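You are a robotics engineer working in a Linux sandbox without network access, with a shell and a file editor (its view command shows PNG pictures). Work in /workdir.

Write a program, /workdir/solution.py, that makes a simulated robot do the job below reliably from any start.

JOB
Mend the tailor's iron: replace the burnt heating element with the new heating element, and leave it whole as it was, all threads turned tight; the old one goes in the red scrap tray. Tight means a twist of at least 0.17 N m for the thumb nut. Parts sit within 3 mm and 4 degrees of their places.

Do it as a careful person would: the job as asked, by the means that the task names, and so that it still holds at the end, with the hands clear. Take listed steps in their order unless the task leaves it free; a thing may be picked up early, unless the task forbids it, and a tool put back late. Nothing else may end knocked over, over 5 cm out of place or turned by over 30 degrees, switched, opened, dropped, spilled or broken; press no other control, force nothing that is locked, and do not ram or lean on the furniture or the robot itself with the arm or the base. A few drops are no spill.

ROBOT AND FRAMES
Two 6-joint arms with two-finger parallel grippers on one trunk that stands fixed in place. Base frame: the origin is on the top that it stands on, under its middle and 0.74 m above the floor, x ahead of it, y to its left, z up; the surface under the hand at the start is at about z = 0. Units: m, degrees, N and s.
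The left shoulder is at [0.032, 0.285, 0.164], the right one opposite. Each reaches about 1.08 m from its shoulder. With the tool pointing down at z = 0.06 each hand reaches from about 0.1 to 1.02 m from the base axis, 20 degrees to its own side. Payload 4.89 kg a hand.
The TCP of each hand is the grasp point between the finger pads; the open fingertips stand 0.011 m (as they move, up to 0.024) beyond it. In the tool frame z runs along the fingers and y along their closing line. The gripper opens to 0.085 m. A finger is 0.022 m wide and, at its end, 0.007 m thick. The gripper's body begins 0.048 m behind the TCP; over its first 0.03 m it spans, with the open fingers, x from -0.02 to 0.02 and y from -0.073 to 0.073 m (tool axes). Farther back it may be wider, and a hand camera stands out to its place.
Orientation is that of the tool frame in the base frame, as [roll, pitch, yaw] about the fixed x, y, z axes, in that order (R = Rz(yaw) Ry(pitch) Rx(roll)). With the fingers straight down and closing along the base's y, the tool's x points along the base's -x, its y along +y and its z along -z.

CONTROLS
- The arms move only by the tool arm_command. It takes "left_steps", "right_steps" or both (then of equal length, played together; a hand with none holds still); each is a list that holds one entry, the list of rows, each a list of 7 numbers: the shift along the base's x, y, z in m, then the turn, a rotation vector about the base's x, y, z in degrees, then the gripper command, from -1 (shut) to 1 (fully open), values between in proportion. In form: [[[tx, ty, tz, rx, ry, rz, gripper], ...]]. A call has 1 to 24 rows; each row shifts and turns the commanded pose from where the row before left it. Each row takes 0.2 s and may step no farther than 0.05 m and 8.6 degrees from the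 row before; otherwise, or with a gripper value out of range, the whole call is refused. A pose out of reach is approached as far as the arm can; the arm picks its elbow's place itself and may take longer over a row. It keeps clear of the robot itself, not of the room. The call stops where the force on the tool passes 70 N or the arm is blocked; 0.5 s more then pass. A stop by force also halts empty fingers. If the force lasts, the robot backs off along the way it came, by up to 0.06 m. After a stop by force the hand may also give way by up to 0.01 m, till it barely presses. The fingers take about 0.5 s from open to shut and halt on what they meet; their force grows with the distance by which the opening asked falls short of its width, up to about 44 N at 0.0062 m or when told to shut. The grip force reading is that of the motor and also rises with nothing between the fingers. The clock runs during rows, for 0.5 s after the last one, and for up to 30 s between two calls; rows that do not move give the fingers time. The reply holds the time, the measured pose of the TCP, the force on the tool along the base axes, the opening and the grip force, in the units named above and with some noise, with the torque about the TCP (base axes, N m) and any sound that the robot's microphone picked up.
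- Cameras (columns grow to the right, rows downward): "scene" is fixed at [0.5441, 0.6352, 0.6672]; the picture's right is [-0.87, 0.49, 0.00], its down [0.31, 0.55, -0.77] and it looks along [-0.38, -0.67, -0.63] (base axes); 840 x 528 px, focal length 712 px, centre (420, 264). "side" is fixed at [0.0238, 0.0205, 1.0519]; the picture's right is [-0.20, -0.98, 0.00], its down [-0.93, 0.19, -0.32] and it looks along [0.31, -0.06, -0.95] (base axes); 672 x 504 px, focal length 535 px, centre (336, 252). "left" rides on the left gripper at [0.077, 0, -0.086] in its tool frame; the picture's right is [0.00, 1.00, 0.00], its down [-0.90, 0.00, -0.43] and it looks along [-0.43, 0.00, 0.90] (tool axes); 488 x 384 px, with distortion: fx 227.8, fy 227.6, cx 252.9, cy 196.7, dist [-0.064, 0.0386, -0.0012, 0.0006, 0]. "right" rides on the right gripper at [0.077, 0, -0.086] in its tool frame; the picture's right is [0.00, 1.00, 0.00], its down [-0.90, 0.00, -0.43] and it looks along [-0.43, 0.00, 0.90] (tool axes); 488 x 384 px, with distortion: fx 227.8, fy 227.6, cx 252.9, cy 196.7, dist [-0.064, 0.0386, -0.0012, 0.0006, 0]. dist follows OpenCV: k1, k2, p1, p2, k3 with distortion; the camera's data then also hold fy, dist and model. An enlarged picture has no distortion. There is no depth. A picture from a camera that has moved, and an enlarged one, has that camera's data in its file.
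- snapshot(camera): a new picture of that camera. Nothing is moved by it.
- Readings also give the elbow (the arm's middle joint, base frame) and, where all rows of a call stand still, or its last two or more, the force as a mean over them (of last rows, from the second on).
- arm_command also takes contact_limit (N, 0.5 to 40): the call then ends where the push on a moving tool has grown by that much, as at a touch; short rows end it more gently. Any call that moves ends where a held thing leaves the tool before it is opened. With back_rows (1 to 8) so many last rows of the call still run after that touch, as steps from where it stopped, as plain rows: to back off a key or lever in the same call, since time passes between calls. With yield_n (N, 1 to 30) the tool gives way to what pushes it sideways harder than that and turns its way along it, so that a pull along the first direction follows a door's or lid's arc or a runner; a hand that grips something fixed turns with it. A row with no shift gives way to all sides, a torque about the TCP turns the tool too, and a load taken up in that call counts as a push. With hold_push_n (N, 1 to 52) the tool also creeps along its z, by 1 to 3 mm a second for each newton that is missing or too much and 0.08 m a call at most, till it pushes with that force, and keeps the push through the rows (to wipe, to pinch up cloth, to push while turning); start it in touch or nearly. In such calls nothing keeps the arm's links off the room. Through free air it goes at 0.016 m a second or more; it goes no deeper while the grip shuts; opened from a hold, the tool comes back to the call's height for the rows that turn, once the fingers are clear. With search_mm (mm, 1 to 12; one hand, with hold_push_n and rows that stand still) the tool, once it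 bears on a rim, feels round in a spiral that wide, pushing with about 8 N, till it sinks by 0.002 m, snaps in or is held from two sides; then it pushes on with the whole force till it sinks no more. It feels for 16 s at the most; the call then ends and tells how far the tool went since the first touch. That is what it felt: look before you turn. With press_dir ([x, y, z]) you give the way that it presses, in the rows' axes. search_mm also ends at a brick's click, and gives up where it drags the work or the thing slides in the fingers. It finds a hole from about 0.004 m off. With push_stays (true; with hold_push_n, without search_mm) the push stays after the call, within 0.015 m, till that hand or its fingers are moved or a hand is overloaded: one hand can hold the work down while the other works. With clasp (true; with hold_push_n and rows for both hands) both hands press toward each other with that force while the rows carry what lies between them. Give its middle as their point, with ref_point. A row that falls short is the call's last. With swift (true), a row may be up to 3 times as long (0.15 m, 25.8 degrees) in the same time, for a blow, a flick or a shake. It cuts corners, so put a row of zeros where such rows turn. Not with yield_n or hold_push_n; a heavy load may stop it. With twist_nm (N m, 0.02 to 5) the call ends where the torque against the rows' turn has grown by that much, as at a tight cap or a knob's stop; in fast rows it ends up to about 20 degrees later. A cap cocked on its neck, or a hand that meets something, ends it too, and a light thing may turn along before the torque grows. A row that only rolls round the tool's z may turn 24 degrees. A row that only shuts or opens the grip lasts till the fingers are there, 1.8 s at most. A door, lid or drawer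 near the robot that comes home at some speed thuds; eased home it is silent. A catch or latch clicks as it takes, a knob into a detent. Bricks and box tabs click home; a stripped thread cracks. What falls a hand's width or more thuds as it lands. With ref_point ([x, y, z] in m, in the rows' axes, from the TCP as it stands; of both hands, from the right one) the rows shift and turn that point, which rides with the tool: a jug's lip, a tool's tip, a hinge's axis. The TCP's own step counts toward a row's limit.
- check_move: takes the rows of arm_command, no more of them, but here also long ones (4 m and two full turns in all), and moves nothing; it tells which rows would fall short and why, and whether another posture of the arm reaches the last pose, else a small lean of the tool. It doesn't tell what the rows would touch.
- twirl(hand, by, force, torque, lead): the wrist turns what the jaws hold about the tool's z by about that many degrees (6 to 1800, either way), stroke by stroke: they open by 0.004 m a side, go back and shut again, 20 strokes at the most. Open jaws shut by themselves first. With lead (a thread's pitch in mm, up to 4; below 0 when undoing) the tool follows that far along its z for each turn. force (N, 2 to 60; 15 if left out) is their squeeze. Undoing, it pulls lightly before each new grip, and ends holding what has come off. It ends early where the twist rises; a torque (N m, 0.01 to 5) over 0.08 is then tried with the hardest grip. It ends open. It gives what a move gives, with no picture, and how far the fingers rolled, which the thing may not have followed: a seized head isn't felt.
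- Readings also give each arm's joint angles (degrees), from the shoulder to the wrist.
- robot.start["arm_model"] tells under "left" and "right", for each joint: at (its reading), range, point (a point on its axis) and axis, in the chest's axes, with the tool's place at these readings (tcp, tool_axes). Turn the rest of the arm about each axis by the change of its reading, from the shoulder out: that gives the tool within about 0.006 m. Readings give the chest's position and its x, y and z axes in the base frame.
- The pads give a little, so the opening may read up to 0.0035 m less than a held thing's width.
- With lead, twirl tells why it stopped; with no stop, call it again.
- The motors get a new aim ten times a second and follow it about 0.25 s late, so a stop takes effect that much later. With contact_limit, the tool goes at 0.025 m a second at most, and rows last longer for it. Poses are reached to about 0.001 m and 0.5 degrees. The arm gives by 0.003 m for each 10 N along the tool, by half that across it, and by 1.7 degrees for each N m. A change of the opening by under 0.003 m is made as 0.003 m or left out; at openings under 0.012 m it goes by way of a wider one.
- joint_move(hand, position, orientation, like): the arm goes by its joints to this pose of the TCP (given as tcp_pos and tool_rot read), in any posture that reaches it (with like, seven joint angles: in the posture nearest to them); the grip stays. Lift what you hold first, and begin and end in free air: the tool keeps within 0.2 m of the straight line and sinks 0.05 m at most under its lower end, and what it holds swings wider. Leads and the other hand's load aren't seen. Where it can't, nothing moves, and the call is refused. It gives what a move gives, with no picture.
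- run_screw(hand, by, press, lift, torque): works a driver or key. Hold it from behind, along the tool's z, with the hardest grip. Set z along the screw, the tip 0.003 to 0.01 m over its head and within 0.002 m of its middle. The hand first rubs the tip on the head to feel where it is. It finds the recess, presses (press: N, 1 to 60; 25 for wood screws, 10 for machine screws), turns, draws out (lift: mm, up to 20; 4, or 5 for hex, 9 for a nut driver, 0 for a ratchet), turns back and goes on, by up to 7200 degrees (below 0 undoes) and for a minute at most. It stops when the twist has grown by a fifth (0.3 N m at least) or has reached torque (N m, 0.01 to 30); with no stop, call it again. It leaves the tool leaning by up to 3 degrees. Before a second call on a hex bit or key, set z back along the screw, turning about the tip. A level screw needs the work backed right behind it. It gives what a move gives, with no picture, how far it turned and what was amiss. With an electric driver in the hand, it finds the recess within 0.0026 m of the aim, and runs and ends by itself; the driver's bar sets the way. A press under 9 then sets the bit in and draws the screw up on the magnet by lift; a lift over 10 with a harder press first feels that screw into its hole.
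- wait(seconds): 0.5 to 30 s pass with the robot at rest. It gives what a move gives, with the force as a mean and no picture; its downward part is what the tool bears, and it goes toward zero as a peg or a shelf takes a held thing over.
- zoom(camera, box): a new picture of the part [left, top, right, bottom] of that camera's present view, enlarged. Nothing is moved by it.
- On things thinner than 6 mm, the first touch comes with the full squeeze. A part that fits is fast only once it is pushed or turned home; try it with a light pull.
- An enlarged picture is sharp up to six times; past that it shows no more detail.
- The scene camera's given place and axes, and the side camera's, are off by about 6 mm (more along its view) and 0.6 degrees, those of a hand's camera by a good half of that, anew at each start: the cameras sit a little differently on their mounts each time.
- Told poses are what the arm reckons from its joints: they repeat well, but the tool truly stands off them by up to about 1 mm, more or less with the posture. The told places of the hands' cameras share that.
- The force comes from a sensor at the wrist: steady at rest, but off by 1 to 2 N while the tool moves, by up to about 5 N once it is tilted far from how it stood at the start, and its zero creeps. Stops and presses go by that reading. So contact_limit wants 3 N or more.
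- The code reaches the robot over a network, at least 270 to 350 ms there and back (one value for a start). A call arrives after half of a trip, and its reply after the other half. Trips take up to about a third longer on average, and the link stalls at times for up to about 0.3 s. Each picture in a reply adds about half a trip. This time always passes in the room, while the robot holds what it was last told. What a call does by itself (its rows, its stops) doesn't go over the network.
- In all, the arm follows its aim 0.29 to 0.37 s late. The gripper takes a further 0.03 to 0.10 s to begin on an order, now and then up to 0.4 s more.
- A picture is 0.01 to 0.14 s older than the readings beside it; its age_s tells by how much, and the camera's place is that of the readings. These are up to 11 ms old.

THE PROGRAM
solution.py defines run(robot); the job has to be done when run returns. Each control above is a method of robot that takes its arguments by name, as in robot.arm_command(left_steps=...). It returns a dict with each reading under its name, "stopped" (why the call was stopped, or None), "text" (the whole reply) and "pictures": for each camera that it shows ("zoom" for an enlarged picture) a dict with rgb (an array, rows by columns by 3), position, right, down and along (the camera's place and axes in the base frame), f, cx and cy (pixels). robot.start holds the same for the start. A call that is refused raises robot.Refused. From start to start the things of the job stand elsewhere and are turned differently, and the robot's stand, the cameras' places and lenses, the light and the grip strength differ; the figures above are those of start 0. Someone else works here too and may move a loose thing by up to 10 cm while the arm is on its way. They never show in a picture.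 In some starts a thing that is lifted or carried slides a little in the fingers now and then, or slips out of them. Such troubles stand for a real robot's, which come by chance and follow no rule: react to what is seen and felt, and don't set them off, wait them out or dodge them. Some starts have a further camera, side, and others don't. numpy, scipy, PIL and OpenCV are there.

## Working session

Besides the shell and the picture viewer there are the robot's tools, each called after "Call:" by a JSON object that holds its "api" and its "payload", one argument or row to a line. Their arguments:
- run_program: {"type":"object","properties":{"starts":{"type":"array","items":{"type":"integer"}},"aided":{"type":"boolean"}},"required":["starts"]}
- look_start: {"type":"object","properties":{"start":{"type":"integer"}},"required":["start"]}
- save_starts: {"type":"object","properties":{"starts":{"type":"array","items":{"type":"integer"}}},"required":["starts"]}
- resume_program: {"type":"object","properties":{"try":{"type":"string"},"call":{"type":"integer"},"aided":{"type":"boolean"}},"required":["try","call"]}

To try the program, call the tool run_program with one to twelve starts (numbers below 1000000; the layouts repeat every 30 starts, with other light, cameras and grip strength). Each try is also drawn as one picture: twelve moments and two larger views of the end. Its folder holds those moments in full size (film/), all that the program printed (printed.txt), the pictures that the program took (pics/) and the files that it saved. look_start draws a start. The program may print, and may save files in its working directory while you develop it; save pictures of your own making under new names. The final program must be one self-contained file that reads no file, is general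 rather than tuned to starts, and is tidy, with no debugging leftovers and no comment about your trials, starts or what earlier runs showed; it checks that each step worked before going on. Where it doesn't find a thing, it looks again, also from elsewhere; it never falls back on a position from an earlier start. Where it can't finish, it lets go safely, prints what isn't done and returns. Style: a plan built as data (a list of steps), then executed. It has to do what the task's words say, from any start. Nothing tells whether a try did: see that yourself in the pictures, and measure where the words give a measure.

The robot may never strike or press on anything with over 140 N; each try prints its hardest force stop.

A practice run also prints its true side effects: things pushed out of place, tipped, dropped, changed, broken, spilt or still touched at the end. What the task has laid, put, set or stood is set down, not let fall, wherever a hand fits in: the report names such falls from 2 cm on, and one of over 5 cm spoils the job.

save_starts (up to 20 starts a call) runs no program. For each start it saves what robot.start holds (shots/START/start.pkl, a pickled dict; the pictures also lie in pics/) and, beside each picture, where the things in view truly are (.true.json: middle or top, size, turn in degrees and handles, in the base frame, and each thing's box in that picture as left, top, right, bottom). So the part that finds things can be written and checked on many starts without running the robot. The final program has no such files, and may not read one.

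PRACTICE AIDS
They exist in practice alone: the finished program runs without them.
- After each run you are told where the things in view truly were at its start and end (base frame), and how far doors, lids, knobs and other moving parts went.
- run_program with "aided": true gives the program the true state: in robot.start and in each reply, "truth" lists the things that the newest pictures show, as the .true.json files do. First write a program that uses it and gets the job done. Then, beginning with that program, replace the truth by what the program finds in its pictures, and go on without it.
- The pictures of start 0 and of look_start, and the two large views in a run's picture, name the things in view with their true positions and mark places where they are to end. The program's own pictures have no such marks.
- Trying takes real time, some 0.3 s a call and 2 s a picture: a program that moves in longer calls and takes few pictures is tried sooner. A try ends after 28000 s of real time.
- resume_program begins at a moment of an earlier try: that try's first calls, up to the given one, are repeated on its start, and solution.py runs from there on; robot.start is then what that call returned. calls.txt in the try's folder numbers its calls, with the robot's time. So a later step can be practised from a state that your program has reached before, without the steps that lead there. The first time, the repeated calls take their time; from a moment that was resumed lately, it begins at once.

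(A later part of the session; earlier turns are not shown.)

```bash
cd /workdir; grep -E "zoom|contact_limit': 10" runs/032_start17/log.txt | tail -40 | sed -e "s/{'camera.*box': \[[0-9, ]*\]}//" | cut -c1-170
```

```text
440 1301.1 l 2 d [0.9, 3.4, -7.4] 0 {'contact_limit': 10} -> [290.0, 34.6, 164.0] [-179.4, -0.4, 90.0] F [0.1, 0.2, -4.6] T [-0.04, 0.0, 0.0] w 0.0272 j6 -48.3  
443 zoom  [new [290, 18, 38] -90 0] [hood [290, 26, 76] -90 0]
445 1314.5 l 8 d [0.0, 0.0, -14.0] 0 {'contact_limit': 10} -> [290.2, 33.0, 108.7] [-179.6, -0.7, 90.1] F [-0.1, 0.6, -2.4] T [0.06, 0.0, 0.05] w 0.0272 j6 -47.8 row 8 (l
446 zoom  [hood [290, 25, 76] -90 0]
448 1319.5 l 8 d [0.0, 0.0, -14.0] 0 {'contact_limit': 10} -> [290.0, 31.2, 108.7] [-179.6, -1.0, 90.1] F [-0.3, 0.9, -2.5] T [-0.07, -0.11, 0.02] w 0.0272 j6 -47.5 row 7
449 zoom  [hood [290, 23, 76] -90 0]
451 1324.5 l 8 d [0.0, 0.0, -14.0] 0 {'contact_limit': 10} -> [290.0, 34.1, 109.4] [-179.4, -0.7, 90.1] F [0.5, -3.5, -4.5] T [-0.07, 0.0, 0.04] w 0.0272 j6 -47.9 row 8 (
452 zoom  [new [290, 19, 38] -90 0]
454 1329.3 l 8 d [0.0, 0.0, -14.0] 0 {'contact_limit': 10} -> [291.9, 33.4, 109.8] [-179.3, -0.9, 90.1] F [-1.7, -0.1, -3.9] T [-0.08, 0.18, 0.02] w 0.0272 j6 -48.1 row 7
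455 zoom  [hood [291, 25, 77] -90 1]
457 1334.3 l 8 d [0.0, 0.0, -14.0] 0 {'contact_limit': 10} -> [288.2, 33.1, 108.7] [-179.7, -1.3, 90.1] F [0.1, 0.7, -1.8] T [-0.14, -0.01, 0.03] w 0.0272 j6 -47.4 row 8 
458 zoom  [new [289, 19, 38] -90 0] [hood [288, 25, 76] -90 0]
460 1339.0 l 8 d [0.0, 0.0, -14.0] 0 {'contact_limit': 10} -> [292.2, 30.5, 111.6] [-179.2, -1.2, 90.1] F [-0.5, 1.1, -4.5] T [-0.16, 0.01, 0.06] w 0.0272 j6 -47.8 row 6 
461 zoom  [hood [291, 23, 78] -90 2]
463 1343.8 l 8 d [0.0, 0.0, -14.0] 0 {'contact_limit': 10} -> [288.2, 34.9, 110.9] [-179.6, -0.8, 90.1] F [1.3, -3.4, -4.7] T [-0.07, -0.03, 0.02] w 0.0272 j6 -47.9 row 6
464 zoom  [hood [288, 26, 78] -90 1]
466 1348.3 l 8 d [0.0, 0.0, -14.0] 0 {'contact_limit': 10} -> [287.7, 31.5, 109.9] [-179.5, -1.3, 90.0] F [0.1, 1.8, -3.5] T [-0.19, 0.04, 0.01] w 0.0272 j6 -47.3 row 5 (
467 zoom  [hood [289, 23, 77] -90 1] [soleplate [289, 16, 43] -90 0]
469 1352.9 l 8 d [0.0, 0.0, -14.0] 0 {'contact_limit': 10} -> [291.8, 35.1, 112.1] [-179.1, -0.7, 90.0] F [-2.9, -0.9, -4.7] T [-0.2, 0.01, -0.04] w 0.0272 j6 -48.4 row 6
470 zoom  [hood [291, 26, 79] -90 2]
472 1357.6 l 8 d [0.0, 0.0, -14.0] 0 {'contact_limit': 10} -> [290.4, 34.0, 111.4] [-179.5, -1.1, 91.3] F [0.4, 0.2, -2.9] T [0.02, 0.04, -0.28] w 0.0275 j6 -46.5 row 6 (
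473 zoom  [hood [290, 25, 78] -89 1]
475 1362.5 l 8 d [0.0, 0.0, -14.0] 0 {'contact_limit': 10} -> [289.8, 33.2, 109.2] [-179.5, -1.2, 88.5] F [-1.2, 0.5, -1.6] T [-0.05, -0.06, 0.35] w 0.0275 j6 -49.1 row 7
476 zoom  [hood [290, 25, 76] -91 0]
478 1367.3 l 8 d [0.0, 0.0, -14.0] 0 {'contact_limit': 10} -> [290.4, 31.2, 110.0] [-179.2, -1.1, 89.7] F [-1.9, 5.4, -1.8] T [-0.27, 0.01, 0.08] w 0.0275 j6 -48.1 row 6 
479 zoom  [hood [290, 23, 76] -90 1]
481 1372.3 l 8 d [0.0, 0.0, -14.0] 0 {'contact_limit': 10} -> [290.5, 33.7, 109.2] [-179.6, -1.2, 89.9] F [0.3, 1.3, -3.1] T [-0.28, 0.02, 0.0] w 0.0275 j6 -47.8 row 7 (l
482 zoom  [hood [291, 25, 76] -90 0]
484 1377.3 l 8 d [0.0, 0.0, -14.0] 0 {'contact_limit': 10} -> [289.9, 34.0, 109.2] [-179.6, -1.1, 89.8] F [0.2, -2.9, -3.4] T [-0.1, 0.0, -0.07] w 0.0272 j6 -48.0 row 8 (
485 zoom  
487 1382.2 l 8 d [0.0, 0.0, -14.0] 0 {'contact_limit': 10} -> [290.8, 33.1, 109.2] [-179.5, -1.1, 89.9] F [0.4, -0.4, -3.7] T [-0.04, 0.0, 0.01] w 0.0272 j6 -47.9 row 7 (
488 zoom  
490 1387.1 l 8 d [0.0, 0.0, -14.0] 0 {'contact_limit': 10} -> [291.8, 32.9, 110.3] [-179.3, -1.0, 89.9] F [-2.6, -0.2, -5.0] T [0.0, 0.07, -0.04] w 0.0272 j6 -48.2 row 7 
491 zoom  [hood [291, 25, 76] -90 1]
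493 1392.1 l 8 d [0.0, 0.0, -14.0] 0 {'contact_limit': 10} -> [290.9, 33.0, 109.2] [-180.0, -1.1, 90.0] F [-0.3, 0.2, -2.0] T [0.06, 0.0, 0.02] w 0.0272 j6 -47.7 row 8 (l
494 zoom  
496 1397.0 l 8 d [0.0, 0.0, -14.0] 0 {'contact_limit': 10} -> [288.4, 33.1, 109.1] [-179.5, -1.1, 89.9] F [-0.9, 0.9, -1.6] T [-0.08, -0.29, -0.01] w 0.0272 j6 -47.7 row 
497 zoom  
499 1402.0 l 8 d [0.0, 0.0, -14.0] 0 {'contact_limit': 10} -> [290.0, 33.0, 109.1] [-179.3, -1.1, 90.0] F [-0.7, 0.9, -1.6] T [0.06, -0.08, 0.07] w 0.0272 j6 -47.9 row 8 
500 zoom  
```

```bash
cd /workdir; ls; ls src my; wc -l src/*; cat my/build.sh
```

```text
data
my
pics
runs
shots
solution.py
src
start0
my:
a.png
b.png
build.sh
cal0.py
cal1.py
cal2.py
debug.py
det1.py
det2.py
det3.py
dev.py
e.py
e1.py
ed.py
ext1.py
ext2.py
ext3.py
ext4.py
ext5.py
g0I.npy
g0fix.npy
keep.sh
lib0.py
mask.py
mont.py
pic.py
resume.sh
scene_a.png
side_a.png
side_b.png
t1.py
t3.py
t5.py
tab.py
vt.py
x_drops.py
x_hang.py
x_search.py

src:
a_geom.py
b_fit.py
c_curves.py
d_parts.py
e_find.py
f_hand.py
g_bench.py
h_nuts.py
i_steps.py
  106 src/a_geom.py
  142 src/b_fit.py
   86 src/c_curves.py
  147 src/d_parts.py
  150 src/e_find.py
  146 src/f_hand.py
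  186 src/g_bench.py
  284 src/h_nuts.py
  272 src/i_steps.py
 1519 total
#!/bin/bash
# build.sh final | dev [extra.py]
cd /workdir
if [ "$1" = final ]; then cat src/*.py > solution.py; else cat src/*.py my/debug.py $2 > solution.py; fi
python3 -c "import ast;ast.parse(open('/workdir/solution.py').read())" && wc -l solution.py
```

```bash
cd /workdir; cat src/a_*.py src/b_*.py src/c_*.py
```

```text
"""Mends the tailor's iron: takes it apart, swaps the heating element and screws it together again.

Parts are found by laying edge models on the pictures of the hands' cameras, which are first
calibrated on the iron itself. PLAN lists the steps. Each step begins by finding its part, wherever
that lies, and ends by checking its result, so a step that goes wrong is simply taken again.
"""
from contextlib import suppress
from dataclasses import dataclass, field, replace
from functools import cache, partial
from itertools import combinations_with_replacement, product
from typing import Callable

import cv2
import numpy as np
from scipy.spatial.transform import Rotation

MM = 0.001
X, Y, Z = np.eye(3)
ORIGIN = np.zeros(3)
AROUND = (X, -X, Y, -Y, ORIGIN)
OPEN = 0.085


# ------------------------------------------------------------------ poses (4 x 4 matrices)

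def pose(position=ORIGIN, turn=ORIGIN):
    """The pose at a position, turned by a rotation vector in degrees."""
    matrix = np.eye(4)
    matrix[:3, :3] = Rotation.from_rotvec(np.array(turn, float), degrees=True).as_matrix()
    matrix[:3, 3] = position
    return matrix


def level(position, yaw):
    return pose(position, yaw * Z)


def tool_down(position, yaw, lean=0.0):
    """A tool that points down, its camera toward the yaw, its fingers leaning toward the camera."""
    return level(position, yaw) @ pose(turn=180 * X) @ pose(turn=lean * Y)


def inverse(matrix):
    return np.linalg.inv(matrix)


def carry(matrix, points):
    return np.asarray(points, float) @ matrix[:3, :3].T + matrix[:3, 3]


def shifted(matrix, shift):
    return pose(shift) @ matrix


def at_height(matrix, height):
    return shifted(matrix, (height - matrix[2, 3]) * Z)


def backed(tool, distance):
    return tool @ pose(-distance * Z)


def turn_between(start, end):
    return Rotation.from_matrix(end[:3, :3] @ start[:3, :3].T).as_rotvec(degrees=True)


def gap(first, second):
    """How far two poses lie apart, in metres and in degrees."""
    return np.linalg.norm(first[:3, 3] - second[:3, 3]), np.linalg.norm(turn_between(first, second))


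def flat_gap(first, second):
    """How far two poses lie apart as seen from above."""
    return np.linalg.norm((first - second)[:2, 3])


def yaw_of(matrix):
    return np.degrees(np.arctan2(matrix[1, 0], matrix[0, 0]))


def tilt_of(matrix):
    return np.degrees(np.arccos(np.clip(matrix[2, 2], -1, 1)))


def heading(yaw):
    return np.array([np.cos(np.radians(yaw)), np.sin(np.radians(yaw)), 0.0])


def wrap(angle):
    return (angle + 180) % 360 - 180


def unit(vectors):
    return vectors / np.maximum(np.linalg.norm(vectors, axis=-1, keepdims=True), 1e-12)


def blend(start, end, share):
    turned = pose(turn=share * turn_between(start, end)) @ shifted(start, -start[:3, 3])
    return shifted(turned, start[:3, 3] + share * (end - start)[:3, 3])


def nearest_on(way, place):
    """The pose on a way of poses that lies nearest to a pose."""
    poses = [blend(start, end, share) for start, end in zip(way, way[1:])
             for share in np.linspace(0, 1, 21)]
    return min(poses, key=lambda other: np.dot(gap(other, place), (1, 0.2 * MM)))


# ------------------------------------------------------------------ pictures and edge fitting

class View:
    """An undistorted picture of a hand's camera, with its colour gradients."""

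    def __init__(self, picture, lens_fix, opening, table_colour=None):
        self.told = camera_pose(picture)
        self.camera = self.told @ lens_fix
        self.focal = picture["f"]
        self.centre = np.array([picture["cx"], picture["cy"]]) - 0.5
        self.opening = opening
        self.rgb = np.asarray(picture["rgb"], np.float32)
        self.size = np.array(self.rgb.shape[1::-1])
        self.smooth = cv2.GaussianBlur(np.sqrt(self.rgb + 10), (0, 0), 0.7)
        self.slopes = slopes_of(self.smooth)
        self.grain = max(np.median(np.linalg.norm(self.slopes[0], axis=2)), 0.02)
        self.table_colour = table_colour
        if table_colour is None:
            self.table_colour = np.median(self.rgb[:self.size[1] * 2 // 3], axis=(0, 1)) + 1

    def pixels(self, points):
        """Where points given in the camera's frame show."""
        return self.centre + self.focal * points[..., :2] / np.maximum(points[..., 2:], 1e-4)

    def project(self, points):
        return self.pixels(carry(inverse(self.camera), points))

    def shows(self, pixels):
        """Which pixels lie in the picture and are not taken up by the hand's own fingers."""
        inside = np.all((pixels > 2) & (pixels < self.size - 3), axis=-1)
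        across, down = np.moveaxis((pixels - self.centre) / self.focal, -1, 0)
        across, half = np.abs(across), self.opening / 2
        tips = 0.06 + 41 * half ** 2
        outer = 7.6 * half + 0.15 + 0.6 * (down - tips) + 2.0 * np.maximum(down - 0.33, 0)
        fingers = (down > tips) & (across < outer) & (across > 7.3 * half - 0.005)
        return inside & ~fingers & (down < 0.62)

    def tinted(self, tint, points):
        """Which points of a grid show with a colour that, against the table's, passes the test."""
        pixels = self.project(points)
        return tint(sample(self.rgb, pixels) / self.table_colour) & self.shows(pixels)

    def nearest_edges(self, pixels, normals, signs, reach):
        """Per pixel: the offset along its normal to the best edge within reach, and its merit."""
        offsets = np.arange(-np.ceil(2 * reach) - 1, np.ceil(2 * reach) + 2) / 2
        grid = pixels[:, None] + offsets[None, :, None] * normals[:, None]
        slopes = [sample(slope, grid) for slope in self.slopes]
        strength, merit, rising = edginess(slopes, normals.T[..., None, None], self.grain)
        merit = (merit * (rising * signs[:, None] >= 0))[:, 1:-1]
        before, here, after = strength[:, :-2], strength[:, 1:-1], strength[:, 2:]
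        merit *= (here >= before) & (here > after)
        best = np.argmax(merit * np.exp(-(offsets[1:-1] / reach) ** 2), axis=1)
        rows = np.arange(len(best))
        before, here, after, merit = (values[rows, best] for values in (before, here, after, merit))
        fine = 0.25 * (after - before) / np.maximum(2 * here - before - after, 1e-6)
        return offsets[best + 1] + np.clip(fine, -0.25, 0.25), merit


def camera_pose(picture):
    matrix = pose(picture["position"])
    axes = np.stack([picture["right"], picture["down"], picture["along"]], axis=1)
    matrix[:3, :3] = Rotation.from_matrix(axes).as_matrix()
    return matrix


def sample(image, pixels):
    grid = np.clip(pixels, -1e4, 1e4).astype(np.float32)
    return cv2.remap(image, grid[..., 0], grid[..., 1], cv2.INTER_LINEAR,
                     borderMode=cv2.BORDER_REPLICATE)


def slopes_of(image):
    return [cv2.Sobel(image, cv2.CV_32F, *axis) / 8 for axis in ((1, 0), (0, 1))]


def edginess(slopes, normal, grain):
    """The colour slope along a normal, how clearly it is an edge (0 to 1), and if it brightens."""
    across = slopes[0] * normal[0] + slopes[1] * normal[1]
    along = slopes[1] * normal[0] - slopes[0] * normal[1]
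    strength = np.linalg.norm(across, axis=2)
    clear = np.maximum(strength - 1.2 * np.linalg.norm(along, axis=2) - grain, 0)
    return strength, clear / (clear + 6 * grain), np.sign(across.sum(axis=2))


def match(view, model, placing, reach):
    """Pairs the model's visible edge points with edges of the picture."""
    edges = model(inverse(placing)[:3, 3])
    points = carry(placing, edges[:, :3])
    pixels = view.pixels(points)
    ahead = unit(view.pixels(points + 1e-4 * edges[:, 3:6] @ placing[:3, :3].T) - pixels)
    seen = view.shows(pixels) & (points[:, 2] > 0.02)
    if seen.sum() < 8:
        return edges[:0, :3], pixels[:0], pixels[:0], np.zeros(0)
    normals = np.stack([ahead[seen, 1], -ahead[seen, 0]], axis=1)
    reach = np.clip(reach * view.focal / np.median(points[seen, 2]), 1.5, 40)
    offsets, merit = view.nearest_edges(pixels[seen], normals, edges[seen, 6], reach)
    return edges[seen, :3], pixels[seen] + offsets[:, None] * normals, normals, merit


def fit(terms, spread, reach):
    """Finds the parameters that lay edge models on the pictures' edges.

    A term is (view, model, placing): model(eye) lists edge points, and placing(parameters) is the
    model's pose in the camera's frame. spread tells how far each parameter may lie from zero.
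    Returns the parameters and the share of the edge points that found their edge.
    """
    spread = np.array(spread, float)
    scaled = np.zeros(len(spread))
    identity = np.eye(len(spread))

    def misses(values, pairs):
        return np.concatenate([
            np.sum((view.pixels(carry(placing(values * spread), points)) - found) * normals, axis=1)
            for (view, _, placing), (points, found, normals, _) in zip(terms, pairs)])

    for near in np.geomspace(reach, 0.5 * MM, 9):
        pairs = [match(view, model, placing(scaled * spread), near) for view, model, placing in terms]
        merit = np.concatenate([pair[3] for pair in pairs])
        if np.count_nonzero(merit) < 12:
            return scaled * spread, 0.0
        miss = misses(scaled, pairs)
        slopes = np.stack([misses(scaled + row / 1e3, pairs) - miss for row in identity], axis=1) * 1e3
        step = np.zeros(len(spread))
        for _ in range(6):
            rest = miss + slopes @ step
            scale = max(0.4, 2.5 * np.median(np.abs(rest[merit > 0])))
            weighted = slopes.T * (merit / (1 + (rest / scale) ** 2) ** 2 / (2 * scale) ** 2)
            step = -np.linalg.solve(weighted @ slopes + identity, weighted @ miss + scaled)
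        scaled += step
    sharp = np.concatenate([np.full(len(pair[3]), max(0.7, view.focal / 450))
                            for (view, _, _), pair in zip(terms, pairs)])
    return scaled * spread, float(np.mean((np.abs(rest) < sharp) * np.minimum(3 * merit, 1)))


def fit_pose(views, model, guess, spread, reach):
    """Refines a pose; spread gives the shifts along its own axes (m), then the turns (degrees)."""
    terms = [(view, model, lambda p, seen=inverse(view.camera) @ guess: seen @ pose(p[:3], p[3:]))
             for view in views]
    values, score = fit(terms, spread, reach)
    return guess @ pose(values[:3], values[3:]), score

# ------------------------------------------------------------------ edge models of the parts
# A model lists rows of (point, tangent, sign) for an eye in the part's frame. Outlines run
# anticlockwise; sign is 1 where the inside is the brighter, -1 where the darker, else 0.

def polyline(corners, spacing=2.0, sign=0, closed=False):
    """Edge points along corners given in millimetres."""
    corners = np.array(corners, float)
    if closed:
        corners = np.vstack([corners, corners[:1]])
    legs = np.diff(corners, axis=0)
    ends = np.cumsum(np.linalg.norm(legs, axis=1))
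    count = max(round(ends[-1] / spacing), 1)
    places = (np.arange(count) + 0.5) * ends[-1] / count
    leg = np.searchsorted(ends, places)
    tangents = unit(legs)[leg]
    points = corners[leg + 1] - (ends[leg] - places)[:, None] * tangents
    return np.column_stack([points * MM, tangents, np.full(count, sign)])


def ring(x, z, radius, count=24, sign=0):
    angles = np.arange(count) * 2 * np.pi / count
    cos, sin = np.cos(angles), np.sin(angles)
    points = np.column_stack([x + radius * cos, radius * sin, np.full(count, z)])
    return np.column_stack([points * MM, -sin, cos, np.zeros(count), np.full(count, sign)])


def rectangle(x0, x1, half, z, spacing=2.0, sign=0):
    return polyline([(x0, -half, z), (x1, -half, z), (x1, half, z), (x0, half, z)], spacing, sign, True)


def mirrored(stations, z, spacing=2.0, sign=0):
    """The outline through (x, half width) stations from heel to tip."""
    side = [(x, -half, z) for x, half in stations]
    return polyline(side + [(x, -y, z) for x, y, _ in side[::-1]], spacing, sign, True)


def faces(edges, eye):
    """Which points of an outline have their outer wall turned toward the eye."""
    return np.sum(np.cross(edges[:, 3:6], Z) * (eye - edges[:, :3]), axis=1) > 0


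def widened(outline, outward, upward):
    edges = outline.copy()
    edges[:, :3] += (outward * np.cross(edges[:, 3:6], Z) + upward * Z) * MM
    return edges


def moved(model, shift, eye):
    edges = model(eye - np.array(shift) * MM)
    edges[:, :3] += np.array(shift) * MM
    return edges


def clear_of(edges, eye, low, high):
    """The edge points that a box (corners in millimetres) does not hide from the eye."""
    rays = eye - edges[:, :3]
    rays[np.abs(rays) < 1e-9] = 1e-9
    first, second = ((np.array(corner) * MM - edges[:, :3]) / rays for corner in (low, high))
    enter, leave = np.minimum(first, second).max(axis=1), np.maximum(first, second).min(axis=1)
    return edges[(enter > leave) | (leave < 0)]


def flanks(start, end, radius, eye, spacing=2.0):
    """The two contour lines of a cylinder between two points given in millimetres."""
    start, end = np.array(start, float), np.array(end, float)
    axis = unit(end - start)
    away = eye / MM - start
    away -= axis * (away @ axis)
    near = min(radius / max(np.linalg.norm(away), 1e-6), 1.0)
    sideways = np.sqrt(1 - near ** 2) * np.cross(axis, unit(away))
    offsets = [radius * (near * unit(away) + side * sideways) for side in (1, -1)]
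    return np.vstack([polyline([start + offset, end + offset], spacing) for offset in offsets])



def drum(low, high, radius, count, sign, eye):
    """The outer contour of a cylinder about z."""
    rims = ring(0, low, radius, count), ring(0, high, radius, count)
    caps_show = eye[2] < low * MM, eye[2] > high * MM
    edges = np.vstack([*(rim[faces(rim, eye) != shows] for rim, shows in zip(rims, caps_show)),
                       flanks((0, 0, low), (0, 0, high), radius, eye, 2 * np.pi * radius / count)])
    inward = (low + high) / 2 * MM * Z - edges[:, :3]
    winding = np.sum(np.cross(edges[:, 3:6], inward) * (eye - edges[:, :3]), axis=1)
    edges[:, 6] = sign * np.sign(winding)
    return edges
```

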